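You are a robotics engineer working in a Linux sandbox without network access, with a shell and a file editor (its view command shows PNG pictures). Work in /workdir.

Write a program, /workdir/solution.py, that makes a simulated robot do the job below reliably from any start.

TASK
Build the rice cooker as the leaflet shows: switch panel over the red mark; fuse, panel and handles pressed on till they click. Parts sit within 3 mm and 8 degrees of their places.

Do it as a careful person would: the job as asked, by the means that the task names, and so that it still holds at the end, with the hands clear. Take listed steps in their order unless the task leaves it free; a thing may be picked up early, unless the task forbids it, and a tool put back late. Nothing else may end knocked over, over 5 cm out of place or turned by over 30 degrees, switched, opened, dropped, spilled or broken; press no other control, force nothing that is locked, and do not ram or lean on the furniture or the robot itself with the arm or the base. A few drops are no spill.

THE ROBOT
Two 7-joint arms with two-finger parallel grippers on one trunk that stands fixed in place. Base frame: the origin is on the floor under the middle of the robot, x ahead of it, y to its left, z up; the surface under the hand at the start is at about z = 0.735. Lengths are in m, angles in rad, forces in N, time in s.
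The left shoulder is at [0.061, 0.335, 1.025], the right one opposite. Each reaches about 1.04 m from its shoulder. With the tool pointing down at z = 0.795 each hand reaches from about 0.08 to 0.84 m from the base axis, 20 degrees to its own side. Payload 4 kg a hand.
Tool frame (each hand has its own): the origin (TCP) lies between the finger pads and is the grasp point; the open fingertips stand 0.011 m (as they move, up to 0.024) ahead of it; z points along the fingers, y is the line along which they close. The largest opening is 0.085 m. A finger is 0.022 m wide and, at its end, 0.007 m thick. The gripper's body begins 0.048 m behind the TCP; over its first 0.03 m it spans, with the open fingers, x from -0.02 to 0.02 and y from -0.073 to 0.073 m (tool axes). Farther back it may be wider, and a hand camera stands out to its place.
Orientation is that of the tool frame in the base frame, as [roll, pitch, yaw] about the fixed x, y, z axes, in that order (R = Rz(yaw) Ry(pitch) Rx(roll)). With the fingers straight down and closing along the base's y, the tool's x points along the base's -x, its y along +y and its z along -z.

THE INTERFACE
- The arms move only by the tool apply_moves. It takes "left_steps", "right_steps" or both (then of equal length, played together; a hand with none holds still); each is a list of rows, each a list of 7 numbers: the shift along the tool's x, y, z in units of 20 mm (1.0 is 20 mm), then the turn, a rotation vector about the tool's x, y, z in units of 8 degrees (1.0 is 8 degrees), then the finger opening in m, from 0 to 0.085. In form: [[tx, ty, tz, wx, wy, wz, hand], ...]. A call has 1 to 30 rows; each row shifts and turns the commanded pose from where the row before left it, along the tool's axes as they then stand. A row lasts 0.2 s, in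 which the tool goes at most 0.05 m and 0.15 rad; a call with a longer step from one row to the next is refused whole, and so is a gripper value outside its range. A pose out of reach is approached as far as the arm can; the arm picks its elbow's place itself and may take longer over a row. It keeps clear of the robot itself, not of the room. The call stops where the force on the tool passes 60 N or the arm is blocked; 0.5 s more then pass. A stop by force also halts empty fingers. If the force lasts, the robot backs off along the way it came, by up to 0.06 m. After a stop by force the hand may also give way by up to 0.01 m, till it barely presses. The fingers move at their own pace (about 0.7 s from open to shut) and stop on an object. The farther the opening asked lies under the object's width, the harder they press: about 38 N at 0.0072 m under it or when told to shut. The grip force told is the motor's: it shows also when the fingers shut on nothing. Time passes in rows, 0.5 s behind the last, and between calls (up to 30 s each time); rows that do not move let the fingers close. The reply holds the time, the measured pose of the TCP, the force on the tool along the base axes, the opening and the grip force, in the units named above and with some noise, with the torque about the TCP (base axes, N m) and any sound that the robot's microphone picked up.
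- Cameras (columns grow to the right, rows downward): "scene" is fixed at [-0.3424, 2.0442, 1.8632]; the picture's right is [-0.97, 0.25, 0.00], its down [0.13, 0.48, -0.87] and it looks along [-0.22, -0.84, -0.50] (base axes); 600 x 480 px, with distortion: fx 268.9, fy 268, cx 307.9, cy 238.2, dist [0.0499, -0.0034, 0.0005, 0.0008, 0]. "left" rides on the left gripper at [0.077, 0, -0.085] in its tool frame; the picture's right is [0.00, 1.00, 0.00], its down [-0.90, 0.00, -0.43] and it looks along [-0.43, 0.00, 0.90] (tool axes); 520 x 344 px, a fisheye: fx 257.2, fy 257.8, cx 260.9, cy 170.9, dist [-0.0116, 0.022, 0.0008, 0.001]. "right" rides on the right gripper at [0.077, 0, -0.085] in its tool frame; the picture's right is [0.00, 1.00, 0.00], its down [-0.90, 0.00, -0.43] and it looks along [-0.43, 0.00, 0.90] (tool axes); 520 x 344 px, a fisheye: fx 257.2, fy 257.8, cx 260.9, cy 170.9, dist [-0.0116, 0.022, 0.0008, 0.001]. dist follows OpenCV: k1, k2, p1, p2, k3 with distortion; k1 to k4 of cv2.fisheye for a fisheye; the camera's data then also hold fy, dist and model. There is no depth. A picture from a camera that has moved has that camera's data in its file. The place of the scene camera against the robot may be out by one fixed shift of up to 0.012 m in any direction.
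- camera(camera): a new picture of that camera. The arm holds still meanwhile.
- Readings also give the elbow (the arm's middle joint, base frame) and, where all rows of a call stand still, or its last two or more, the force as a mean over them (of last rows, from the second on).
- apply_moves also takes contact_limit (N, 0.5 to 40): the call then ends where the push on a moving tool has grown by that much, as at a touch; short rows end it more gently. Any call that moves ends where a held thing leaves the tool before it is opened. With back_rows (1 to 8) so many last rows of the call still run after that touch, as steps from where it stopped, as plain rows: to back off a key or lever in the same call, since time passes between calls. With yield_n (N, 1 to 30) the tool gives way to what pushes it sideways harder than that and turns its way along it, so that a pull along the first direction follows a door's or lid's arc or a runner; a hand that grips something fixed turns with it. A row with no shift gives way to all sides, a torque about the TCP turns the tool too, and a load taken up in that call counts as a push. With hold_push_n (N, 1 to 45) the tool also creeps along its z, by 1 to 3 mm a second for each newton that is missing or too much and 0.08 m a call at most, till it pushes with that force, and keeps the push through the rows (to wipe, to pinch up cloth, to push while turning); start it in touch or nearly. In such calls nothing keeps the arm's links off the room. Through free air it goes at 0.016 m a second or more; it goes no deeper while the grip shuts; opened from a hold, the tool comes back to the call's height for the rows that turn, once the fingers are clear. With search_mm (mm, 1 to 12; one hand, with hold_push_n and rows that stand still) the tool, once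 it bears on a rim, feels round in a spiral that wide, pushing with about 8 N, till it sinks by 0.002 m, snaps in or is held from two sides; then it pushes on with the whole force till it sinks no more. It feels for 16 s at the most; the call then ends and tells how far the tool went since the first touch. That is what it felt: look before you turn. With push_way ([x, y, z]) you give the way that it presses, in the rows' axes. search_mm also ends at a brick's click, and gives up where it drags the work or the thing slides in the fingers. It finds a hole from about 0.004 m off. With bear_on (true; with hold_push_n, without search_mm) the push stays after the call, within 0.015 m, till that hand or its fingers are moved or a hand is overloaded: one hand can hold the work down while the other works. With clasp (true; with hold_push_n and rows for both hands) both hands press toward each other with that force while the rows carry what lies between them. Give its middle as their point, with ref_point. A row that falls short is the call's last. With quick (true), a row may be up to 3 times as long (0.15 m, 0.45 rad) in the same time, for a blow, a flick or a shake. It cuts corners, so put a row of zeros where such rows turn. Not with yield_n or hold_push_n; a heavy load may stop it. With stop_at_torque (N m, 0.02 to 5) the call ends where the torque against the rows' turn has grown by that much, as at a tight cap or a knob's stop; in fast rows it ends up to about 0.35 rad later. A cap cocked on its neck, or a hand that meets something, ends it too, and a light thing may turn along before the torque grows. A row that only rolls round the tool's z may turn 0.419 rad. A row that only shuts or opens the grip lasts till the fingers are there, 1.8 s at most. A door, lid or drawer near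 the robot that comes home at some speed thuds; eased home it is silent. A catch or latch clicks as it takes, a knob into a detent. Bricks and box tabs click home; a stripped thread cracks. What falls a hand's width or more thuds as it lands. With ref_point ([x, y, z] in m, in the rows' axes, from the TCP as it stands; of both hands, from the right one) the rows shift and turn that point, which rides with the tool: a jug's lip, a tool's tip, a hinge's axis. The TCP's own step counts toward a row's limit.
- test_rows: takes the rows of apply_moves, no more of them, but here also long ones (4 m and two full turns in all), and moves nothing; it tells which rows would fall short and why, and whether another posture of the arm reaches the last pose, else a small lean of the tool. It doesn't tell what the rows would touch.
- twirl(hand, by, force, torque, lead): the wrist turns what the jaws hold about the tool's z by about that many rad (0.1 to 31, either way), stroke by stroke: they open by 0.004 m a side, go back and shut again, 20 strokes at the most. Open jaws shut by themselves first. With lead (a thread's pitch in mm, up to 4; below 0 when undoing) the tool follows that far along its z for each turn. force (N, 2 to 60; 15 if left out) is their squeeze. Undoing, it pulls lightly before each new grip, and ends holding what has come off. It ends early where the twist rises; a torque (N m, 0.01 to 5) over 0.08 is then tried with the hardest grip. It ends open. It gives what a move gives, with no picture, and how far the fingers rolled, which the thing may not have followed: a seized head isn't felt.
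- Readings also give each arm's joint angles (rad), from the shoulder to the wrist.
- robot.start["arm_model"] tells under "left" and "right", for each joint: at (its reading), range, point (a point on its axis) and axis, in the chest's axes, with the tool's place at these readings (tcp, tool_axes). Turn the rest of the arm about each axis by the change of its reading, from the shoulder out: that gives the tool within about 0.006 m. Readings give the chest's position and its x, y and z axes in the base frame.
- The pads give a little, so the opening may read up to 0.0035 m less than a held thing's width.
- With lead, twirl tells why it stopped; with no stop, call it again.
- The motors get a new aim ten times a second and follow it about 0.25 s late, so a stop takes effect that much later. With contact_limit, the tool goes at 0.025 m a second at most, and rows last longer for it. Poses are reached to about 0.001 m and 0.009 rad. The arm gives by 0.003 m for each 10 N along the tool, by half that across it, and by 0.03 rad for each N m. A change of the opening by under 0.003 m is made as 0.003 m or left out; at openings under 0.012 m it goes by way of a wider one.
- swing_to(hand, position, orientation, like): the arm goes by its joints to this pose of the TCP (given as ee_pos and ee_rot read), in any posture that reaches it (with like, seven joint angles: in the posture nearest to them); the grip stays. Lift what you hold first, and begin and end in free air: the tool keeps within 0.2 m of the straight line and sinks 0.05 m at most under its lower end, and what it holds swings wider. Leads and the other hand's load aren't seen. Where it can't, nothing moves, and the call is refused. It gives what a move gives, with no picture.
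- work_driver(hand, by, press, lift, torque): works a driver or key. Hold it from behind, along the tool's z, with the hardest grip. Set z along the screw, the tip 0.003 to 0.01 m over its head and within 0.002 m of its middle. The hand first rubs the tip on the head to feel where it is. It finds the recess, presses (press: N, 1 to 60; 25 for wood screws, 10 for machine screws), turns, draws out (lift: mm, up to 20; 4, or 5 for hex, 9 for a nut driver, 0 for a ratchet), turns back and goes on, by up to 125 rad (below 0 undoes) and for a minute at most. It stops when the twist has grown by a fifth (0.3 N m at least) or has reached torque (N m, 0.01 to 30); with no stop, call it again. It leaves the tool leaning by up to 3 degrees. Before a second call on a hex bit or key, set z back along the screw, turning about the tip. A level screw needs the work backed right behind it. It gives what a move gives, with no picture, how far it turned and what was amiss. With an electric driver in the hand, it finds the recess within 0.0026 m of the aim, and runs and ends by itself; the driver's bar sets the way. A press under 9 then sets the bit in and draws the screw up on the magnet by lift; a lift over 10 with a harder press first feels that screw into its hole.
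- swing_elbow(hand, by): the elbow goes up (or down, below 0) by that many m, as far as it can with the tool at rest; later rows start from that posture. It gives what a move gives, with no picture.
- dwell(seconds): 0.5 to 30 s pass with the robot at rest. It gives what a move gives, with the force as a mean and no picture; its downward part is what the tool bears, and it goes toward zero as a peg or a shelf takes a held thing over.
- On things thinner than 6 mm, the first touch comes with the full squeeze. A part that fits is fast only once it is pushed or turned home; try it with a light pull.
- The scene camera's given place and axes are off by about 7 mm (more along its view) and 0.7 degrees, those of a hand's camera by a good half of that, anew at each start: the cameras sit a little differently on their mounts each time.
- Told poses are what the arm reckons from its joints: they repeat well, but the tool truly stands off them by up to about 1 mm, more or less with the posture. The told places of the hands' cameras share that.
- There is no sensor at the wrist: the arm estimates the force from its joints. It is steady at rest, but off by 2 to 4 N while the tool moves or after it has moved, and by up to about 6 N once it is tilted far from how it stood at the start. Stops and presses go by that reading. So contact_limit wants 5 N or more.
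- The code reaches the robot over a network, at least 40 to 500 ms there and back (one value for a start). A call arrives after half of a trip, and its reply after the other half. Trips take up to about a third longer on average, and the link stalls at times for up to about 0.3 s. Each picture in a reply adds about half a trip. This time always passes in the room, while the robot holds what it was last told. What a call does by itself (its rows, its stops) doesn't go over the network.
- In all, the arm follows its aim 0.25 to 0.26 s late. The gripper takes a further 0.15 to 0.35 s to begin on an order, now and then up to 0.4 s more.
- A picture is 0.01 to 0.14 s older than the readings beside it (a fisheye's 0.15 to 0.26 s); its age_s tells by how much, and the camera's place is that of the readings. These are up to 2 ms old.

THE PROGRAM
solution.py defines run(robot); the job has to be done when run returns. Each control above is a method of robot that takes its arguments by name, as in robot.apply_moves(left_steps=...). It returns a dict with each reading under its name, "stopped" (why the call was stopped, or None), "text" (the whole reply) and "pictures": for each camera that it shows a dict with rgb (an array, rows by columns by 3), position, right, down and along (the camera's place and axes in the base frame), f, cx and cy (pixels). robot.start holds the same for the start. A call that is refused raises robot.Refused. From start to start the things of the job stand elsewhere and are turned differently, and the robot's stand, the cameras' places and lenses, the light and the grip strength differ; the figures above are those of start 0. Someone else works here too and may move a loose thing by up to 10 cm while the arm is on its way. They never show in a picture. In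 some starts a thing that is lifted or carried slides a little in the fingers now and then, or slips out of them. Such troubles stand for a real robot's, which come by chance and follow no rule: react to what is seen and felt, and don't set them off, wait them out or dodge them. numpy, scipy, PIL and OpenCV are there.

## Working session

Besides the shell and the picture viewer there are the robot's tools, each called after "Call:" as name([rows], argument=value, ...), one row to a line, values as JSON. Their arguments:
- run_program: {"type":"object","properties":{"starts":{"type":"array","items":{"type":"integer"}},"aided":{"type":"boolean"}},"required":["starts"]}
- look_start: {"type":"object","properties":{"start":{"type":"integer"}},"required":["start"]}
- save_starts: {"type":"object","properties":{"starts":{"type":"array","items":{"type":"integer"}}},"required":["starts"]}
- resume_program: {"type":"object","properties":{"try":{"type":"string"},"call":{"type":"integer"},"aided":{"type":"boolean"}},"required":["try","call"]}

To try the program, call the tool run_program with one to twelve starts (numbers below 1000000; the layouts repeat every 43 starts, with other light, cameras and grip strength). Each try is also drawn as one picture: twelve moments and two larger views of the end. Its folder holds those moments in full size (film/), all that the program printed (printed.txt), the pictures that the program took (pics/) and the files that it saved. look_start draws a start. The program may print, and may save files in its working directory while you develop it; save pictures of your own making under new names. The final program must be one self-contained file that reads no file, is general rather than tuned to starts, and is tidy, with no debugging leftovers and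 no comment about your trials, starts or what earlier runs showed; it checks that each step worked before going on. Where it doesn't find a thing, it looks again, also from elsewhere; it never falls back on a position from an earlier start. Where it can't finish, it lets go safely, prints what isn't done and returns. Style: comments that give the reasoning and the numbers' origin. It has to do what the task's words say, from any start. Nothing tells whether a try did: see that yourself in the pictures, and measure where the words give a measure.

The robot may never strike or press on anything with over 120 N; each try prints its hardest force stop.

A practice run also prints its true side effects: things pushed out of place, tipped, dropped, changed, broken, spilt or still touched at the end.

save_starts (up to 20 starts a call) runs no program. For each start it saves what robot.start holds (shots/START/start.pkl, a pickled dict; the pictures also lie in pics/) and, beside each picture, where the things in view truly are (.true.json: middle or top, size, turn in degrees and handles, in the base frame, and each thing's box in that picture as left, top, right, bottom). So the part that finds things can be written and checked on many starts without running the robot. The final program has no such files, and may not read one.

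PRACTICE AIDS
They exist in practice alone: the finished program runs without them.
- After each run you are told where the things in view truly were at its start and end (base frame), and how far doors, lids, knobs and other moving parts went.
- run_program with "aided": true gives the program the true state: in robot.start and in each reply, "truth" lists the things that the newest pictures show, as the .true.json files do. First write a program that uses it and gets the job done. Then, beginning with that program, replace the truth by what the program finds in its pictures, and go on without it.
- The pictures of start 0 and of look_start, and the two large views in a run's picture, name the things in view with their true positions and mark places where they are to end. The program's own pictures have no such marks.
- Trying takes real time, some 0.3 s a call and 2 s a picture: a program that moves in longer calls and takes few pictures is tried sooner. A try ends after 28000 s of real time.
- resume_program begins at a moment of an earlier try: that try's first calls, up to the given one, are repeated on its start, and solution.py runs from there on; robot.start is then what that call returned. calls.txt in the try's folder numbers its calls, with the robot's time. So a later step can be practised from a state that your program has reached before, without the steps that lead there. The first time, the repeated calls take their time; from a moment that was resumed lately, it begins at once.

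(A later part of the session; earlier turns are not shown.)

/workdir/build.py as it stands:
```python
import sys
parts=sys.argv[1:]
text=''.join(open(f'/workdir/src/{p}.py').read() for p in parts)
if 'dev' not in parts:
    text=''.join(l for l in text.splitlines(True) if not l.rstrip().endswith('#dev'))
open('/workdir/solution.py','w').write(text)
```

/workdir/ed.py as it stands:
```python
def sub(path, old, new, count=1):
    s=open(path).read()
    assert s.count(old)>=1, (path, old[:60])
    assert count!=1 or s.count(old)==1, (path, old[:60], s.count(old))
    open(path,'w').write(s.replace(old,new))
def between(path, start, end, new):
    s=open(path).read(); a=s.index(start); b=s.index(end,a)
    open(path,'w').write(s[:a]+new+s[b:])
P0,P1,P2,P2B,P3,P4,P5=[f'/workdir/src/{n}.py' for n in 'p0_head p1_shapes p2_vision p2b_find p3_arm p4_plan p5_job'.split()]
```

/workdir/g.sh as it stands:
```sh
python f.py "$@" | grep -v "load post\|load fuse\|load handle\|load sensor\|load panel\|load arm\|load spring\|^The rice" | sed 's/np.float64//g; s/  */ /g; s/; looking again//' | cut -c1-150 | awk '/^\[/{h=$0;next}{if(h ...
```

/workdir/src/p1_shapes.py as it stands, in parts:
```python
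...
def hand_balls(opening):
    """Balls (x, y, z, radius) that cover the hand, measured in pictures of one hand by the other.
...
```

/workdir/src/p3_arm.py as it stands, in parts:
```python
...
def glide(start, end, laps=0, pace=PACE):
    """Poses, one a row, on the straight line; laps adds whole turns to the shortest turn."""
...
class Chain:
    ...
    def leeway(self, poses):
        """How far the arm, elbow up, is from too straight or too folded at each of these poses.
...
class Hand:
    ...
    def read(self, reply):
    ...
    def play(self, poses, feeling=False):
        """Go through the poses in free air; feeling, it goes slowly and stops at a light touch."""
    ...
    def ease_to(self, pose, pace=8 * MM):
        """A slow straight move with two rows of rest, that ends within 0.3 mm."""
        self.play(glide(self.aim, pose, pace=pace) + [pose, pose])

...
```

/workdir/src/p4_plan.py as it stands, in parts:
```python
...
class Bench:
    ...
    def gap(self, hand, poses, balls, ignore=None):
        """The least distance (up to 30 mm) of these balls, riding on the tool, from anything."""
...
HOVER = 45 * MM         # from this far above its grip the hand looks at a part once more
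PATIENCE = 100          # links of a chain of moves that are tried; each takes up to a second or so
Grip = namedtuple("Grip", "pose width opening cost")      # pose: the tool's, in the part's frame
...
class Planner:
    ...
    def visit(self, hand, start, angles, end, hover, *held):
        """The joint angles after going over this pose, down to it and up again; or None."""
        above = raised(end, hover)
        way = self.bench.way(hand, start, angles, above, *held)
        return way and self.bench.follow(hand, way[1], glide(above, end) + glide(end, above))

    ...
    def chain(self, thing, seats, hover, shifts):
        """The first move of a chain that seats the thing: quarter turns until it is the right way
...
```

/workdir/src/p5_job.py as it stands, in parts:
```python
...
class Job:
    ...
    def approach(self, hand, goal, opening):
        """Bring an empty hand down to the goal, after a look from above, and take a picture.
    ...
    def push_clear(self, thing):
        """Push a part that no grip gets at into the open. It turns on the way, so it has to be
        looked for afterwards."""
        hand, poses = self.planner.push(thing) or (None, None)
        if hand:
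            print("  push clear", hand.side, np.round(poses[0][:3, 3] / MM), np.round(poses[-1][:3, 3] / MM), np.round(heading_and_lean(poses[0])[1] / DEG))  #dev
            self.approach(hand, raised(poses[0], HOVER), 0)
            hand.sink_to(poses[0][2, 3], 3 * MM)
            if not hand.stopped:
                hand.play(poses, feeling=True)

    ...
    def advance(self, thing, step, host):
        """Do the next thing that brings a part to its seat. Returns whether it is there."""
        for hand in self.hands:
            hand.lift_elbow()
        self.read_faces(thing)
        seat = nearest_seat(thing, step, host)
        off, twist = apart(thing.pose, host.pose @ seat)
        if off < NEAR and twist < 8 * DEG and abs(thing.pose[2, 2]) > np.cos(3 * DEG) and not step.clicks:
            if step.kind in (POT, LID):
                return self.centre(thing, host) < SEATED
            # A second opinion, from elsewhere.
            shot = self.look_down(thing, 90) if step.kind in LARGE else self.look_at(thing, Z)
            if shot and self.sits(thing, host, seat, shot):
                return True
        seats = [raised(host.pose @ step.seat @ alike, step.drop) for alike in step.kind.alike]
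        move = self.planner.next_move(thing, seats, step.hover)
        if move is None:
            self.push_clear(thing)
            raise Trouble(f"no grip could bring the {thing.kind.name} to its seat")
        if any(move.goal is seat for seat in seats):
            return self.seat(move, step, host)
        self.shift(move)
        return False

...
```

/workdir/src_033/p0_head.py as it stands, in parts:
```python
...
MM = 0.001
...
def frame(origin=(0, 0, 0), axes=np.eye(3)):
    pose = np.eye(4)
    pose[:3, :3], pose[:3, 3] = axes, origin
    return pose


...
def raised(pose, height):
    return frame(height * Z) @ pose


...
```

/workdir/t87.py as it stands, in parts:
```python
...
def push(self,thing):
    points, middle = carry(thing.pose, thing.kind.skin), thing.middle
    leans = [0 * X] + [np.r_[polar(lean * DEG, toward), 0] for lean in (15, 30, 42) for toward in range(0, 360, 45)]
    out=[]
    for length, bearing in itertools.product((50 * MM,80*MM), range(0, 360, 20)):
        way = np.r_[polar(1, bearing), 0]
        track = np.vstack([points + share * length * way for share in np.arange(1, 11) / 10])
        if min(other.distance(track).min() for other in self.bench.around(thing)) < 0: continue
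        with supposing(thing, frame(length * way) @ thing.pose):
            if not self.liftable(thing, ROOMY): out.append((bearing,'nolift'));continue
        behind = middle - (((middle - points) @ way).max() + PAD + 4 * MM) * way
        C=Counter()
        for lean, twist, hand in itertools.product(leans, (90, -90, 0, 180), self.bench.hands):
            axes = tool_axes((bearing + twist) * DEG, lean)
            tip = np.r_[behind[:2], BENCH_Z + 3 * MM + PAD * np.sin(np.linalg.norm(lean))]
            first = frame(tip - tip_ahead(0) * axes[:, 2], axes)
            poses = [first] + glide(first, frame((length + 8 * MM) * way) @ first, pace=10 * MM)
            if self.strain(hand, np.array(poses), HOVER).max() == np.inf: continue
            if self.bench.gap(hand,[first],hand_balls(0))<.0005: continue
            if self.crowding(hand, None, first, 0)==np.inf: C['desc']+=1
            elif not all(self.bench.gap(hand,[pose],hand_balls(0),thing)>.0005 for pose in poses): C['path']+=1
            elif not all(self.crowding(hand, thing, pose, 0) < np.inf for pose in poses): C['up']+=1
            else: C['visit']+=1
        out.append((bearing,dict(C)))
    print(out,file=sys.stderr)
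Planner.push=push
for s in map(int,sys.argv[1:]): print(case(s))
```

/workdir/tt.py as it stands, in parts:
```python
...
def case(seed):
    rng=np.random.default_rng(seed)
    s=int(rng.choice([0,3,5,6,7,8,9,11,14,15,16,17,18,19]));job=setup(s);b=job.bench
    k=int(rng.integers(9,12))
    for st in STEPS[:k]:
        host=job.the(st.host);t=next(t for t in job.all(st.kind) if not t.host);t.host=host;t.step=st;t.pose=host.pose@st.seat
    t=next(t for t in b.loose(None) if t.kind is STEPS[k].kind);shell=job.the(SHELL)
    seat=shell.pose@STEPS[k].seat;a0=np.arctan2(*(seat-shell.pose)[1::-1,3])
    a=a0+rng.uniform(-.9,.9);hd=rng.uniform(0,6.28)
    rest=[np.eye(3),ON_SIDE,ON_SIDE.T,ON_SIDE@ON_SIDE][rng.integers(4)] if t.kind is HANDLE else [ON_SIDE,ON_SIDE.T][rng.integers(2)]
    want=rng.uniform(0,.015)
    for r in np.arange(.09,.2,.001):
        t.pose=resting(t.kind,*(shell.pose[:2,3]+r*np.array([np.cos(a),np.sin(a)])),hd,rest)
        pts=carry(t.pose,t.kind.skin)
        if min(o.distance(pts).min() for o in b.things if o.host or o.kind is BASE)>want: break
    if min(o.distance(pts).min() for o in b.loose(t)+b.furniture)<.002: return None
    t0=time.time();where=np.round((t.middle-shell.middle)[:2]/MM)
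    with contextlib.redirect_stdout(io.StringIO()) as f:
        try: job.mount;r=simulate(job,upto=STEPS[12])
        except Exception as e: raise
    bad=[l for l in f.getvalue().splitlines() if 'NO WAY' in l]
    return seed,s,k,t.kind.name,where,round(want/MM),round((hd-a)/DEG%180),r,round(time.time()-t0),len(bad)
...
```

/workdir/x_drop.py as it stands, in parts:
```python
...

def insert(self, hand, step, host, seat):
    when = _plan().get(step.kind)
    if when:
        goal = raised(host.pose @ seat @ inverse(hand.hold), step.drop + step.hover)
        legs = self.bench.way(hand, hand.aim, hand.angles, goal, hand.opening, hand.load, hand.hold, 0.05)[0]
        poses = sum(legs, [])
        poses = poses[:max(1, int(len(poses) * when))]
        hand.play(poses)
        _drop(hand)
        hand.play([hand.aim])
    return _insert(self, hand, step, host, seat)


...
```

```bash
cd /workdir; cat > e23.py <<'E'
from ed import *
between(P4,'''                poses = [first] + glide(first, frame((length + 8''','''        return None

    def next_move''','''                poses = [first] + glide(first, frame((length + 8 * MM) * way) @ first, pace=10 * MM)
                # The fingers come and go along their own length, which takes them under a ledge.
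                swept = np.array([[pose @ frame(-share * BACK * Z) for share in np.linspace(0, 1, 9)]
                                  for pose in poses])
                if (hand.chain.leeway(swept).min() > 4 * MM
                        and self.bench.gap(hand, swept[0], hand_balls(0)) > MM
                        and self.bench.gap(hand, np.vstack(swept), hand_balls(0), thing) > MM
                        and self.visit(hand, hand.aim, hand.angles, swept[0, -1], MM, 0) is not None):
                    return hand, poses
''')
sub(P4,'''PATIENCE = 100 ''','''BACK = 120 * MM         # from this far behind the fingers come in for a push
PATIENCE = 100 ''')
between(P5,'''            self.approach(hand, raised(poses[0], HOVER), 0)
''','''    def insert(''','''            self.approach(hand, poses[0] @ frame(-BACK * Z), 0)
            with suppress(Trouble):
                hand.ease_to(poses[0])
                hand.play(poses, feeling=True)
            hand.ease_to(hand.aim @ frame(-BACK * Z))

''')
E
python e23.py; sh b.sh; export OMP_NUM_THREADS=1 OPENBLAS_NUM_THREADS=1; timeout 540 python tt.py 0 40 > o1 2>&1 & timeout 540 python tt.py 100 140 > o2 2>&1; wait; cat o1 o2 | sed 's/array//; s/no grip could bring the//'; cat x_drop.py; cat src/x.py
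```

```text
(0, 17, 10, 'side handle', ([ 45., 107.]), 12, 127, (1, ['push', 'FAIL  switch panel to its seat']), 2, 0)
(11, 3, 9, 'side handle', ([ -11., -104.]), 2, 133, (0, ['FAIL  side handle to its seat']), 2, 0)
(20, 18, 9, 'side handle', ([  -4., -111.]), 6, 136, (0, ['FAIL  side handle to its seat']), 8, 0)
cases 34
(112, 5, 9, 'side handle', ([ 63., -88.]), 1, 162, (0, ['FAIL  side handle to its seat']), 6, 0)
(116, 6, 9, 'side handle', ([ 72., -89.]), 8, 36, (2, ['panel', 'FAIL  side handle to its seat']), 13, 0)
(132, 17, 9, 'side handle', ([  63., -100.]), 13, 146, (4, ['handle', 'handle', 'FAIL  switch panel to its seat']), 3, 0)
cases 39

# practice only: let go of some parts on purpose
_ease, _play = Hand.ease_to, Hand.play
DROPS = None


def _plan():
    global DROPS
    if DROPS is None:
        rng = np.random.default_rng(int(abs(FIRST["left_ee_pos"][0] * 1e4 + FIRST["right_ee_pos"][1] * 1e7)) + 1)
        kinds = [POST, FUSE, LEVER, SPRING, PLATE, SENSOR, SHELL, HANDLE, PANEL, POT, LID]
        DROPS = {kinds[i]: round(float(rng.uniform(0.35, 1.1)), 2) for i in rng.choice(len(kinds), 3, replace=False)}
        print("PLAN", {k.name: str(v) for k, v in DROPS.items()})
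    return DROPS


def _drop(hand):
    print("DROP", hand.load.kind.name, DROPS.pop(hand.load.kind), np.round(hand.load.middle / MM))
    for opening in (hand.opening + 12 * MM, hand.asked):
        hand.robot.apply_moves(**{f"{hand.side}_steps": [[0] * 6 + [float(min(opening, 0.085))]] * 4})


_insert = Job.insert


def insert(self, hand, step, host, seat):
    when = _plan().get(step.kind)
    if when:
        goal = raised(host.pose @ seat @ inverse(hand.hold), step.drop + step.hover)
        legs = self.bench.way(hand, hand.aim, hand.angles, goal, hand.opening, hand.load, hand.hold, 0.05)[0]
        poses = sum(legs, [])
        poses = poses[:max(1, int(len(poses) * when))]
        hand.play(poses)
        _drop(hand)
        hand.play([hand.aim])
    return _insert(self, hand, step, host, seat)


Job.insert = insert
TRIES = 4

RESUME = tuple(eval(open("/workdir/resume.txt").read()))
_press = Job.press_home


class Done(Exception):
    pass


def press(self, hand, host):
    p0 = hand.pose[:3, 3].copy()
    def show(tag, r):
        print("EXP", tag, np.round((r[hand.side + "_ee_pos"] - p0) / MM, 1), r[hand.side + "_ft_force"], r[hand.side + "_opening"], r["stopped"])
    def rows(n, dz=0, opening=None, **kw):
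        v = hand.pose[2, :3] * dz / 20 / n
        return hand.robot.apply_moves(**{hand.side + "_steps": [[*map(float, v), 0, 0, 0, float(opening or hand.asked)]] * n}, **kw)
    _press(self, hand, host)
    show("pressed", SPY.last)
    show("dwell", hand.robot.dwell(seconds=0.5))
    show("dwell", hand.robot.dwell(seconds=2))
    show("still", rows(2))
    show("up 0.2", rows(2, 0.2))
    show("up 2", rows(2, 2))
    show("up 2", rows(2, 2))
    show("open", rows(2, 0, 0.052))
    show("up 1", rows(2, 1, 0.052))
    show("up 10", rows(2, 10, 0.052))
    raise Done


Job.press_home = press


def experiment(job, steps):
    with suppress(Done):
        job.mount(steps[0])
```

Call:
run_program(starts=[20,23,25,26,28], aided=true)

```text
start 20: the program ran to its end; ended at 1395 s after 788 calls; force stops 0; side effects: none; picture: runs/035_start20/film.png
truly, at the start (base frame, m): rice cooker base middle [0.643, -0.086, 0.748], turned 82.0 degrees; ceramic post middle [0.524, -0.109, 0.746], turned -85.0 degrees; ceramic post middle [0.769, 0.007, 0.746], turned -171.0 degrees; ceramic post middle [0.633, -0.253, 0.746], turned -45.0 degrees; switch arm middle [0.494, -0.211, 0.739], turned 162.0 degrees; sensor spring middle [0.454, -0.049, 0.741], turned -53.0 degrees; heating plate middle [0.406, 0.179, 0.745], turned 52.0 degrees; pot sensor middle [0.355, -0.172, 0.743], turned 84.0 degrees; rice cooker shell middle [0.667, 0.163, 0.785], turned -88.0 degrees; inner pot middle [0.707, -0.374, 0.78], turned 90.0 degrees; rice cooker lid middle [0.504, -0.371, 0.756], turned -83.0 degrees; thermal fuse middle [0.774, -0.048, 0.741], turned -70.0 degrees; switch panel middle [0.558, -0.227, 0.743], turned 2.0 degrees; side handle middle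 [0.37, 0.027, 0.744], turned -81.0 degrees; side handle middle [0.467, -0.137, 0.744], turned 72.0 degrees; steel thumb nut middle [0.535, 0.313, 0.741], turned -90.0 degrees
truly, at the end (base frame, m): rice cooker base middle [0.644, -0.084, 0.748], turned 43.0 degrees; rice cooker shell middle [0.651, -0.09, 0.801], turned 43.0 degrees; inner pot middle [0.645, -0.084, 0.818], turned 88.0 degrees; rice cooker lid middle [0.644, -0.084, 0.877], turned -84.0 degrees; switch panel middle [0.707, -0.15, 0.787], turned 43.0 degrees; side handle middle [0.713, -0.019, 0.83], turned -137.0 degrees; motor end bell middle [0.525, 0.393, 0.754], turned 0.0 degrees; motor stator middle [0.525, 0.478, 0.753], turned 0.0 degrees; front fan guard middle [0.7, 0.371, 0.754], turned 0.0 degrees; motor rotor middle [0.755, 0.508, 0.8], turned -90.0 degrees; guard cap middle [0.755, 0.581, 0.742], turned -90.0 degrees
end 788 1395 left 0

start 23: the program ran to its end; ended at 1827 s after 846 calls; force stops 0; side effects: none; picture: runs/035_start23/film.png
truly, at the start (base frame, m): rice cooker base middle [0.624, -0.093, 0.748], turned -97.0 degrees; ceramic post middle [0.353, -0.13, 0.746], turned 110.0 degrees; ceramic post middle [0.479, -0.009, 0.746], turned -45.0 degrees; ceramic post middle [0.507, -0.229, 0.746], turned -159.0 degrees; switch arm middle [0.436, -0.089, 0.739], turned 39.0 degrees; sensor spring middle [0.746, -0.074, 0.741], turned -125.0 degrees; heating plate middle [0.473, 0.097, 0.745], turned -8.0 degrees; pot sensor middle [0.647, -0.237, 0.743], turned -59.0 degrees; rice cooker shell middle [0.691, 0.132, 0.785], turned -85.0 degrees; inner pot middle [0.709, -0.377, 0.78], turned -92.0 degrees; rice cooker lid middle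 [0.504, -0.358, 0.756], turned -87.0 degrees; thermal fuse middle [0.599, -0.244, 0.741], turned -7.0 degrees; switch panel middle [0.721, -0.24, 0.743], turned 9.0 degrees; side handle middle [0.36, -0.178, 0.744], turned -57.0 degrees; side handle middle [0.419, -0.234, 0.744], turned 93.0 degrees; steel thumb nut middle [0.535, 0.313, 0.741], turned -90.0 degrees
truly, at the end (base frame, m): rice cooker base middle [0.624, -0.093, 0.748], turned -97.0 degrees; rice cooker shell middle [0.615, -0.092, 0.801], turned -97.0 degrees; inner pot middle [0.624, -0.094, 0.818], turned -98.0 degrees; rice cooker lid middle [0.624, -0.094, 0.877], turned -93.0 degrees; switch panel middle [0.533, -0.082, 0.787], turned -97.0 degrees; side handle middle [0.636, 0.0, 0.83], turned -97.0 degrees; motor end bell middle [0.525, 0.393, 0.754], turned 0.0 degrees; motor stator middle [0.525, 0.478, 0.753], turned 0.0 degrees; front fan guard middle [0.7, 0.371, 0.754], turned 0.0 degrees; motor rotor middle [0.755, 0.508, 0.8], turned -90.0 degrees; guard cap middle [0.755, 0.581, 0.742], turned -90.0 degrees
end 846 1827 left 0

start 25: the program ran to its end; ended at 1227 s after 708 calls; force stops 0; side effects: none; picture: runs/035_start25/film.png
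truly, at the start (base frame, m): rice cooker base middle [0.614, -0.105, 0.748], turned -90.0 degrees; ceramic post middle [0.494, -0.023, 0.746], turned 35.0 degrees; ceramic post middle [0.779, -0.186, 0.746], turned 178.0 degrees; ceramic post middle [0.494, -0.222, 0.746], turned -125.0 degrees; switch arm middle [0.439, -0.166, 0.739], turned 24.0 degrees; sensor spring middle [0.666, 0.015, 0.741], turned -10.0 degrees; heating plate middle [0.441, 0.165, 0.745], turned 147.0 degrees; pot sensor middle [0.629, -0.23, 0.743], turned -164.0 degrees; rice cooker shell middle [0.681, 0.152, 0.785], turned -95.0 degrees; inner pot middle [0.657, -0.342, 0.78], turned 1.0 degrees; rice cooker lid middle [0.424, -0.36, 0.756], turned -9.0 degrees; thermal fuse middle [0.734, -0.103, 0.741], turned 13.0 degrees; switch panel middle [0.357, -0.088, 0.743], turned -178.0 degrees; side handle middle [0.535, 0.024, 0.744], turned 169.0 degrees; side handle middle [0.438, -0.036, 0.744], turned 152.0 degrees; steel thumb nut middle [0.535, 0.313, 0.741], turned -90.0 degrees
truly, at the end (base frame, m): rice cooker base middle [0.615, -0.103, 0.748], turned -89.0 degrees; heating plate middle [0.616, -0.103, 0.764], turned 151.0 degrees; pot sensor middle [0.615, -0.103, 0.771], turned -162.0 degrees; rice cooker shell middle [0.607, -0.103, 0.801], turned -89.0 degrees; inner pot middle [0.616, -0.103, 0.818], turned 1.0 degrees; rice cooker lid middle [0.617, -0.103, 0.877], turned -8.0 degrees; switch panel middle [0.525, -0.105, 0.787], turned -89.0 degrees; side handle middle [0.615, -0.009, 0.83], turned 91.0 degrees; motor end bell middle [0.525, 0.393, 0.754], turned 0.0 degrees; motor stator middle [0.525, 0.478, 0.753], turned 0.0 degrees; front fan guard middle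 [0.7, 0.371, 0.754], turned 0.0 degrees; motor rotor middle [0.755, 0.508, 0.8], turned -90.0 degrees; guard cap middle [0.755, 0.581, 0.742], turned -90.0 degrees
end 708 1226 left 0

start 26: the program ran to its end; ended at 1639 s after 813 calls; force stops 0; side effects: none; picture: runs/035_start26/film.png
truly, at the start (base frame, m): rice cooker base middle [0.614, -0.105, 0.748], turned -90.0 degrees; ceramic post middle [0.742, -0.106, 0.746], turned -14.0 degrees; ceramic post middle [0.511, 0.263, 0.746], turned -133.0 degrees; ceramic post middle [0.504, -0.025, 0.746], turned 83.0 degrees; switch arm middle [0.427, -0.134, 0.739], turned -4.0 degrees; sensor spring middle [0.484, -0.2, 0.741], turned 93.0 degrees; heating plate middle [0.521, 0.117, 0.745], turned -177.0 degrees; pot sensor middle [0.689, -0.251, 0.743], turned 89.0 degrees; rice cooker shell middle [0.701, 0.13, 0.785], turned -90.0 degrees; inner pot middle [0.71, -0.358, 0.78], turned -92.0 degrees; rice cooker lid middle [0.53, -0.373, 0.756], turned -90.0 degrees; thermal fuse middle [0.742, -0.069, 0.741], turned 163.0 degrees; switch panel middle [0.343, -0.135, 0.743], turned -149.0 degrees; side handle middle [0.373, 0.03, 0.744], turned -155.0 degrees; side handle middle [0.637, -0.23, 0.744], turned -173.0 degrees; steel thumb nut middle [0.535, 0.313, 0.741], turned -90.0 degrees
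truly, at the end (base frame, m): rice cooker base middle [0.615, -0.105, 0.748], turned -90.0 degrees; rice cooker shell middle [0.606, -0.105, 0.801], turned -90.0 degrees; inner pot middle [0.616, -0.105, 0.818], turned -92.0 degrees; rice cooker lid middle [0.615, -0.106, 0.877], turned -89.0 degrees; switch panel middle [0.524, -0.105, 0.787], turned -89.0 degrees; side handle middle [0.615, -0.011, 0.83], turned -90.0 degrees; side handle middle [0.615, -0.2, 0.83], turned -90.0 degrees; motor end bell middle [0.525, 0.393, 0.754], turned 0.0 degrees; motor stator middle [0.525, 0.478, 0.753], turned 0.0 degrees; front fan guard middle [0.7, 0.371, 0.754], turned 0.0 degrees; motor rotor middle [0.755, 0.508, 0.8], turned -90.0 degrees; guard cap middle [0.755, 0.581, 0.742], turned -90.0 degrees
end 813 1638 left 0

start 28: the program ran to its end; ended at 1246 s after 721 calls; force stops 0; side effects: none; picture: runs/035_start28/film.png
truly, at the start (base frame, m): rice cooker base middle [0.606, -0.121, 0.748], turned -90.0 degrees; ceramic post middle [0.525, 0.066, 0.746], turned 121.0 degrees; ceramic post middle [0.519, 0.024, 0.746], turned 53.0 degrees; ceramic post middle [0.381, -0.17, 0.746], turned -124.0 degrees; switch arm middle [0.739, -0.17, 0.739], turned 162.0 degrees; sensor spring middle [0.61, -0.003, 0.741], turned 96.0 degrees; heating plate middle [0.404, 0.209, 0.745], turned 69.0 degrees; pot sensor middle [0.759, -0.26, 0.743], turned 166.0 degrees; rice cooker shell middle [0.691, 0.131, 0.785], turned -91.0 degrees; inner pot middle [0.622, -0.353, 0.78], turned -98.0 degrees; rice cooker lid middle [0.333, -0.279, 0.756], turned 4.0 degrees; thermal fuse middle [0.513, 0.122, 0.741], turned -9.0 degrees; switch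 panel middle [0.818, -0.385, 0.743], turned -29.0 degrees; side handle middle [0.399, 0.021, 0.744], turned -155.0 degrees; side handle middle [0.476, -0.147, 0.744], turned -174.0 degrees; steel thumb nut middle [0.535, 0.313, 0.741], turned -90.0 degrees
truly, at the end (base frame, m): rice cooker base middle [0.609, -0.12, 0.748], turned -90.0 degrees; switch arm middle [0.58, -0.121, 0.747], turned -90.0 degrees; heating plate middle [0.61, -0.12, 0.764], turned 31.0 degrees; pot sensor middle [0.609, -0.12, 0.771], turned 164.0 degrees; rice cooker shell middle [0.601, -0.12, 0.801], turned -90.0 degrees; inner pot middle [0.61, -0.12, 0.818], turned -97.0 degrees; rice cooker lid middle [0.61, -0.12, 0.877], turned -27.0 degrees; switch panel middle [0.519, -0.121, 0.787], turned -89.0 degrees; side handle middle [0.609, -0.025, 0.83], turned -89.0 degrees; side handle middle [0.611, -0.214, 0.83], turned -90.0 degrees; motor end bell middle [0.525, 0.393, 0.754], turned 0.0 degrees; motor stator middle [0.525, 0.478, 0.753], turned 0.0 degrees; steel thumb nut middle [0.48, 0.313, 0.741], turned -90.0 degrees; spacer sleeve middle [0.48, 0.543, 0.741], turned -90.0 degrees; steel thumb nut middle [0.535, 0.313, 0.741], turned -90.0 degrees; front fan guard middle [0.7, 0.371, 0.754], turned 0.0 degrees
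end 721 1246 left 0
```

```bash
cd /workdir; sh g.sh 035 | head -70
```

```text
===== 035_start20
[23] t=48 base down right w10 [642. -85. 748.] h97 l0 -> [642. -85. 735.] h57 l0
 [39] load base 0.85/185 d[ 0.1 -0. 6.5] r[ 0.2 -0.3 -2.1] | t-e [ 1. -0.9 -0.8] tilt 0
[72] t=152 ceramic post SEAT right w15 [ 633. -252. 746.] h90 l0 -> [ 630. -125. 743.] h88 l0
the inner pot is not where it was
 still inner pot [ 0.08 723. ]
 search inner pot [(0.83, 672, -344, 780, 0)]
 found inner pot 0.83 [ 672. -344. 780.] [0. 0. 1.]
[154] t=297 thermal fuse down left w26 [773. -48. 741.] h-160 l50 -> [500. 35. 735.] h-90 l40
 [178] loose fuse 0.85/60 d[0.2 0.3 0. ] r[ 0. 0. -4.2] | t-e [-0.2 -0.3 0. ] tilt 0
[239] t=445 sensor spring SEAT right w16 [454. -49. 741.] h135 l0 -> [643. -83. 751.] h133 l0
 [264] seat spring 0.82/49 d[-0.3 1.8 0. ] r[0. 0. 0.] | t-e [ 0.5 -0.9 0. ] tilt 0
[295] t=530 pot sensor SEAT left w25 [ 356. -172. 743.] h-30 l7 -> [643. -83. 768.] h-33 l7
 lower 4.0 True
[364] t=672 shell SEAT left w5 [676. 164. 785.] h-28 l0 -> [643. -84. 751.] h102 l0
 centre shell [0.2 0.5] [0.1 1.1] [0.2 0.8]
[399] t=736 side handle SEAT right w46 [ 467. -137. 743.] h72 l14 -> [713. -21. 821.] h-138 l14
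 lower 9.8 True
 slide 0
 lower 8.7 True
 trial [-0.9 0. ]
 centre shell [-0.6 -0.7] [-0.5 -0.1] [-0.6 -0.4]
[449] t=823 side handle SEAT right w46 [370. 27. 743.] h-80 l0 -> [ 574. -148. 821.] h-138 l0
 centre shell [-0.7 -0.9] [-0.5 -0.5] [-0.6 -0.7]
[488] t=884 switch panel down right w46 [ 558. -227. 743.] h92 l0 -> [359. 23. 743.] h92 l0
 faces False z agree 1.0 y agree 1.0
 faces False z agree 1.0 y agree 1.0
[535] t=967 switch panel down left w46 [361. -4. 743.] h-88 l0 -> [345. 19. 743.] h-58 l0
 faces False z agree 1.0 y agree 1.0
 faces False z agree 1.0 y agree 1.0
[612] t=1105 switch panel SEAT right w46 [360. -5. 763.] h120 l7 -> [ 705. -151. 759.] h132 l7
 [643] host shell 0.50/98 d[-0.1 -0.1 0. ] r[ 0. 0. -0.] | t-e [-0.2 -0.6 0. ] tilt 0
 centre shell [-0.8 -0.3] [-0.4 0. ] [-0.6 -0.1]
[664] t=1185 inner pot SEAT right w8 [ 671. -344. 780.] h-135 l25 -> [644. -84. 780.] h-137 l25
 centre inner pot [1.2 0.5] [ 1.1 -0.2] [1.2 0.2]
 shove right 0
 centre inner pot [0.8 0.5] [ 0.7 -0.3] [0.8 0.1]
 shove right 0
 centre inner pot [-0.6 0.3] [-0.8 -0.4] [-0.7 -0. ]
[749] t=1328 lid SEAT right w30 [ 504. -370. 756.] h-90 l0 -> [644. -84. 856.] h-92 l0
 centre lid [0.2 0.7] [-0.1 -0. ] [0.1 0.3]
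===== 035_start23
[70] t=170 ceramic post SEAT left w15 [ 354. -129. 746.] h-75 l7 -> [ 599. -128. 743.] h-67 l7
the fingers did not close on the ceramic post
 search ceramic post [(0.74, 325, -81, 746, 0), (0.44, 555, 249, 743, 90), (0.44, 583, 249, 743, 90), (0.41, 642, 249, 743, 90)]
 found ceramic post 0.74 [325. -81. 746.] [0. 0. 1.]
[103] t=239 ceramic post SEAT right w15 [325. -81. 746.] h75 l7 -> [ 599. -127. 743.] h68 l7
 faces False z agree 1.0 y agree -1.0
[385] t=854 shell SEAT left w5 [700. 132. 785.] h-85 l0 -> [624. -93. 751.] h-97 l0
 [415] host shell 0.95/242 d[-0.5 2.6 0. ] r[0. 0. 0.1] | t-e [ 0.3 -1.6 0. ] tilt 0
 centre shell [ 0.7 -1.1] [ 0.5 -0.3] [ 0.6 -0.7]
[421] t=929 side handle SEAT right w46 [ 419. -233. 743.] h-87 l0 -> [ 612. -187. 821.] h-97 l0
 centre shell [ 0.7 -1.3] [ 0.4 -0.5] [ 0.6 -0.9]
[463] t=1010 side handle SEAT left w46 [ 360. -177. 743.] h-56 l0 -> [634. 2. 821.] h-97 l0
 lower 3.9 True
 centre shell [-0.4 0.4] [-0.7 1. ] [-0.5 0.7]
[509] t=1118 switch panel down right w46 [ 721. -239. 743.] h99 l0 -> [356. 23. 743.] h99 l0
 [522] apply_moves stopped in row 10 (right hand): the held thing left the tool; the commanded pose is now the measured one {'heard': 'thud', 'open': 
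the switch panel has slipped out of the fingers
 search switch panel [(0.96, 385, -21, 743, 90), (0.4, 533, -84, 787, 0), (0.27, 371, -28, 763, 0), (0.26, 408, -19, 758, 90)]
 found switch panel 0.96 [385. -21. 743.] [0. 1. 0.]
 centre shell [-0.3 0.5] [-0.7 1. ] [-0.5 0.7]
 faces False z agree 1.0 y agree 1.0
 faces False z agree 1.0 y agree 1.0
[608] t=1338 switch panel SEAT right w46 [360. -5. 763.] h120 l7 -> [533. -82. 759.] h-7 l7
 centre shell [-1. 0.1] [-1.2 0.5] [-1.1 0.3]
 shove right 0
 centre shell [ 0.4 -0.4] [0. 0.2] [ 0.2 -0.1]
[684] t=1496 inner pot SEAT right w8 [ 708. -376. 780.] h-135 l25 -> [624. -93. 780.] h-142 l25
 [699] load pot 0.76/197 d[ 0.8 -2.6 1.9] r[2.2 0.1 0. ] | t-e [-0.3 1.2 0.5] tilt 2Traceback (most recent call last):
  File "/workdir/f.py", line 21, in <module>
    elif l.startswith('  push'): show=int(l.split()[1])>=27
                                      ~~~^^^^^^^^^^^^^^
ValueError: invalid literal for int() with base 10: 'clear'
```

```bash
cd /workdir; sed -i "s/elif l.startswith('  push'):/elif l.startswith('  push clear'): show=True\n    elif l.startswith('  push'):/" f.py; sh g.sh 035:23 | tail -22; sh g.sh 035:25 | grep -v "^ centre" | tail -22;  sh g.sh 035:26 | grep -v "^ centre" | tail -22; sh g.sh 035:28 | grep -v "^ centre" | tail -32
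```

```text
  File "/workdir/f.py", line 22
    elif l.startswith('  push'): show=int(l.split()[1])>=27
    ^^^^
SyntaxError: invalid syntax
  File "/workdir/f.py", line 22
    elif l.startswith('  push'): show=int(l.split()[1])>=27
    ^^^^
SyntaxError: invalid syntax
  File "/workdir/f.py", line 22
    elif l.startswith('  push'): show=int(l.split()[1])>=27
    ^^^^
SyntaxError: invalid syntax
  File "/workdir/f.py", line 22
    elif l.startswith('  push'): show=int(l.split()[1])>=27
    ^^^^
SyntaxError: invalid syntax
```

```bash
cd /workdir; sed -n 17,24p f.py; python - <<'E'
import re
s=open('f.py').read().split('\n')
i=[k for k,l in enumerate(s) if "startswith('  push clear')" in l][0]
s[i+1]=re.match(' *',s[i])[0]+s[i+1].lstrip()
open('f.py','w').write('\n'.join(s))
E
sh g.sh 035:23 | tail -22; sh g.sh 035:25 | grep -v "^ centre" | tail -22;  sh g.sh 035:26 | grep -v "^ centre" | tail -22; sh g.sh 035:28 | grep -v "^ centre" | tail -32
```

```text
            show=float(m[3])<(.4 if m[2]=='spring' else .53) or int(m[4])<25 or max(d3)>(3.5 if m[1]=='loose' else 2.4 if m[1]!='seat' else 1.6) or max(r3)>4
        elif l.startswith('  lower'): show=not -1.5<float(l.split()[1])<3.4
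        elif l.startswith('  check'): show=bool(re.search(r' 0\.[0-3]',l))
        elif l.startswith('   still'): show=bool(re.search(r'\[ *0\.[0-4]',l))
        elif l.startswith('  push clear'): show=True
    elif l.startswith('  push'): show=int(l.split()[1])>=27
        elif l.startswith("  faces"): show="z agree 1.0" not in l or "False" in l
        elif l.startswith('    mark') or "{'heard': 'snap'}" in l: show=False
 faces False z agree 1.0 y agree 1.0
[608] t=1338 switch panel SEAT right w46 [360. -5. 763.] h120 l7 -> [533. -82. 759.] h-7 l7
 centre shell [-1. 0.1] [-1.2 0.5] [-1.1 0.3]
 shove right 0
 centre shell [ 0.4 -0.4] [0. 0.2] [ 0.2 -0.1]
[684] t=1496 inner pot SEAT right w8 [ 708. -376. 780.] h-135 l25 -> [624. -93. 780.] h-142 l25
 [699] load pot 0.76/197 d[ 0.8 -2.6 1.9] r[2.2 0.1 0. ] | t-e [-0.3 1.2 0.5] tilt 2
 [704] load pot 0.75/197 d[ 0.3 -4.9 5. ] r[4. 0.2 0. ] | t-e [-1. 1. 0.3] tilt 4
 [712] seat pot 0.92/218 d[-3.5 3.9 0. ] r[0. 0. 0.] | t-e [ 0.9 -2. -0.7] tilt 0
 centre inner pot [ 3. -2.3] [ 3.2 -2.6] [ 3.1 -2.4]
 shove right 0
 [739] host pot 0.86/270 d[ 2.6 -2.1 0. ] r[0. 0. 0.] | t-e [ 0.5 -0.8 -0.7] tilt 0
 centre inner pot [ 0.6 -0.4] [ 0.6 -0.8] [ 0.6 -0.6]
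 shove right 0
 centre inner pot [-0.1 0.5] [-0.2 -0.1] [-0.1 0.2]
[766] t=1663 lid SEAT right w30 [ 504. -357. 756.] h-90 l0 -> [624. -93. 856.] h-97 l0
 centre lid [-1.4 0.7] [-1.1 -0.4] [-1.2 0.2]
 shove right 0
 [819] host lid 0.94/145 d[-2.5 0.7 0. ] r[ 0. 0. -0.] | t-e [-0. -0.5 0. ] tilt 0
 centre lid [1.1 0.2] [ 0.8 -0.7] [ 1. -0.2]
 shove right 0
 centre lid [-0.3 0.9] [-0.3 -0.2] [-0.3 0.3]
===== 035_start25
[165] t=301 thermal fuse SEAT right w12 [360. 28. 743.] h151 l0 -> [ 637. -142. 743.] h90 l0
 lower 4.4 True
 slide 1
 lower 4.4 True
 lower 4.2 True
 trial [-0.9 0. ]
[228] t=410 sensor spring SEAT left w16 [666. 14. 741.] h-90 l7 -> [ 615. -103. 751.] h-74 l7
 [237] loose spring 0.91/11 d[0.8 1.5 0. ] r[0. 0. 0.] | t-e [-1.1 -0.1 0. ] tilt 0
[358] t=631 shell SEAT left w5 [690. 152. 785.] h-95 l0 -> [ 615. -103. 751.] h-89 l0
[393] t=690 side handle SEAT right w46 [536. 25. 743.] h-11 l0 -> [ 617. -198. 821.] h-89 l0
the side handle is not where it was
 search side handle [(0.86, 479, -58, 743, 0), (0.58, 482, -57, 746, 90), (0.47, 468, -69, 743, 0), (0.38, 501, -56, 743, 0)]
 found side handle 0.86 [479. -58. 743.] [0. 0. 1.]
[444] t=780 side handle SEAT right w46 [478. -57. 743.] h3 l7 -> [ 617. -198. 821.] h-89 l7
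 lower 4.0 True
[486] t=852 side handle SEAT left w46 [439. -36. 743.] h-28 l0 -> [614. -7. 821.] h-89 l0
[561] t=988 switch panel SEAT right w46 [358. -29. 763.] h-32 l7 -> [ 524. -105. 759.] h1 l7
[610] t=1064 inner pot SEAT right w8 [ 657. -341. 780.] h-135 l25 -> [ 616. -104. 780.] h-134 l25
[650] t=1133 lid SEAT right w30 [ 425. -359. 756.] h-120 l7 -> [ 617. -103. 856.] h-119 l7
 shove right 0
 found ceramic post 0.72 [ 743. -190. 746.] [0. 0. 1.]
[100] t=216 ceramic post SEAT left w15 [511. 263. 746.] h-90 l7 -> [ 594. -142. 743.] h-60 l7
 lower 8.1 True
 slide 0
 trial [0. 0.]
[413] t=860 shell SEAT left w5 [710. 130. 785.] h-90 l0 -> [ 615. -106. 751.] h-90 l0
[456] t=946 side handle SEAT right w46 [441. -65. 743.] h7 l0 -> [ 616. -201. 821.] h90 l0
[501] t=1041 side handle SEAT right w46 [374. 30. 743.] h-155 l0 -> [615. -10. 821.] h-89 l0
[571] t=1180 switch panel SEAT right w46 [357. -24. 763.] h-30 l7 -> [ 524. -106. 759.] h0 l7
 shove right 0
[645] t=1318 inner pot SEAT right w8 [ 709. -358. 780.] h-135 l25 -> [ 615. -106. 780.] h-135 l25
 [661] load pot 0.73/195 d[ 0. -4.4 3.4] r[ 3.7 -0. 0. ] | t-e [-0.2 0.6 0.6] tilt 4
 lower 48.0 True
 slide 0
 trial [0. 0.]
 shove right 0
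[714] t=1453 lid SEAT right w30 [ 530. -372. 756.] h-90 l0 -> [ 616. -105. 856.] h-90 l0
 [734] host shell 0.50/86 d[ 0.3 -2. 0. ] r[0. 0. 0.2] | t-e [-0.2 3. 0. ] tilt 0
 shove right 0
 [767] host lid 0.92/145 d[-0.3 3.7 0. ] r[ 0. 0. -0.] | t-e [-0.2 0.4 0. ] tilt 0
 shove right 0
 shove right 0
===== 035_start28
[136] t=249 thermal fuse SEAT right w12 [501. 89. 743.] h179 l0 -> [ 629. -159. 743.] h90 l0
 lower 5.2 True
 slide 0
 trial [0. 0.]
[315] t=549 shell SEAT left w5 [699. 131. 785.] h-91 l0 -> [ 607. -121. 751.] h-90 l0
[351] t=611 side handle SEAT right w46 [ 476. -148. 743.] h6 l7 -> [ 608. -216. 821.] h91 l7
[394] t=688 side handle SEAT right w46 [399. 21. 743.] h-155 l0 -> [605. -25. 821.] h-89 l0
 lower 7.1 True
 slide 1
 trial [0. 0.]
 push clear right [ 844. -413. 764.] [ 800. -375. 764.] [ -0. -15. 0.]
no grip could bring the switch panel to its seat
 still switch panel [ 0.15 351. ]
 search switch panel [(0.98, 778, -348, 743, 90), (0.56, 817, -308, 743, 90), (0.48, 771, -335, 763, 0), (0.42, 773, -344, 758, 90)]
 found switch panel 0.98 [ 778. -348. 743.] [0. 1. 0.]
[550] t=964 switch panel SEAT right w46 [359. -8. 763.] h-60 l7 -> [ 515. -121. 759.] h1 l7
 [596] host shell 0.82/346 d[3. 0.4 0. ] r[ 0. 0. -0.2] | t-e [ 0.1 -0.5 0. ] tilt 0
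 [596] host plate 0.98/170 d[2.6 0.7 0. ] r[0. 0. 0.3] | t-e [-0. 0.1 -0.2] tilt 0
[601] t=1047 inner pot SEAT right w8 [ 622. -352. 780.] h-135 l25 -> [ 610. -121. 780.] h-135 l25
 lower -1.8 False
 [630] seat pot 0.95/212 d[-2.6 1.7 0. ] r[0. 0. 0.] | t-e [ 1.3 -1.6 -0.7] tilt 0
 shove right 0
[663] t=1152 lid SEAT right w30 [ 334. -278. 756.] h165 l14 -> [ 610. -120. 856.] h135 l14
 [690] seat lid 0.99/145 d[ 2.8 -1.4 0. ] r[0. 0. 0.] | t-e [ 0.2 -0.2 0. ] tilt 0
 shove right 0
 [715] host lid 0.96/145 d[-2.7 0.4 0. ] r[ 0. 0. -0.] | t-e [-0.2 0. 0. ] tilt 0
```

```bash
cd /workdir && ls && wc -l src/*.py solution.py && cat b.sh final.sh g.sh && ls runs | tail -12
```

```text
__pycache__
b.sh
build.py
cal.pkl
cal0.pkl
cal2.pkl
calls.py
dl.py
e1.py
e10.py
e11.py
e12.py
e13.py
e14.py
e15.py
e16.py
e17.py
e18.py
e19.py
e2.py
e20.py
e21.py
e22.py
e23.py
e3.py
e4.py
e5.py
e6.py
e7.py
e8.py
e9.py
ed.py
f.py
final.sh
fix_l0.npy
fix_r0.npy
g.sh
geo.py
jl.py
kin.py
lib.py
loads.pkl
m1.py
m2.py
m3.py
m4.py
m5.py
meas.py
mont.py
mounts.pkl
o1
o2
o3
o4
pics
push.pkl
raw.py
resume.txt
rims.pkl
runs
see.py
see2.py
shots
show.sh
slots.pkl
solution.py
src
src_018b
src_019b
src_021b
src_025b
src_027b
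src_031
src_032
src_033
start0
t1.py
t10.py
t11.py
t12.py
t13.py
t14.py
t15.py
t16.py
t17.py
t18.py
t19.py
t2.py
t20.py
t21.py
t22.py
t23.py
t24.py
t25.py
t26.py
t27.py
t28.py
t29.py
t3.py
t30.py
t31.py
t32.py
t33.py
t34.py
t35.py
t36.py
t37.py
t38.py
t39.py
t4.py
t40.py
t41.py
t42.py
t43.py
t44.py
t45.py
t46.py
t47.py
t48.py
t49.py
t5.py
t50.py
t51.py
t52.py
t53.py
t54.py
t55.py
t56.py
t57.py
t58.py
t59.py
t6.py
t60.py
t61.py
t62.py
t63.py
t64.py
t65.py
t66.py
t67.py
t68.py
t7.py
t70.py
t71.py
t72.py
t73.py
t74.py
t75.py
t76.py
t77.py
t78.py
t79.py
t8.py
t80.py
t81.py
t82.py
t83.py
t84.py
t85.py
t86.py
t87.py
t9.py
tc.py
tf.py
tf2.py
tg.py
tm.py
tp.py
tq.py
tr.py
ts.py
tt.py
v
x_drop.py
xlib.py
   158 src/dev.py
    83 src/p0_head.py
   396 src/p1_shapes.py
   252 src/p2_vision.py
   247 src/p2b_find.py
   205 src/p3_arm.py
   415 src/p4_plan.py
   669 src/p5_job.py
    36 src/x.py
  2425 solution.py
  4886 total
cd /workdir && python build.py p0_head p1_shapes p2_vision p2b_find p3_arm p4_plan p5_job dev "$@" && python -m py_compile solution.py
cd /workdir && python build.py p0_head p1_shapes p2_vision p2b_find p3_arm p4_plan p5_job && python -m py_compile solution.py
python f.py "$@" | grep -v "load post\|load fuse\|load handle\|load sensor\|load panel\|load arm\|load spring\|^The rice" | sed 's/np.float64//g; s/  */ /g; s/; looking again//' | cut -c1-150 | awk '/^\[/{h=$0;next}{if(h){print h;h=""};print}'
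033_start23
033_start24
033_start25
033_start26
033_start27
033_start28
033_start29
035_start20
035_start23
035_start25
035_start26
035_start28
```

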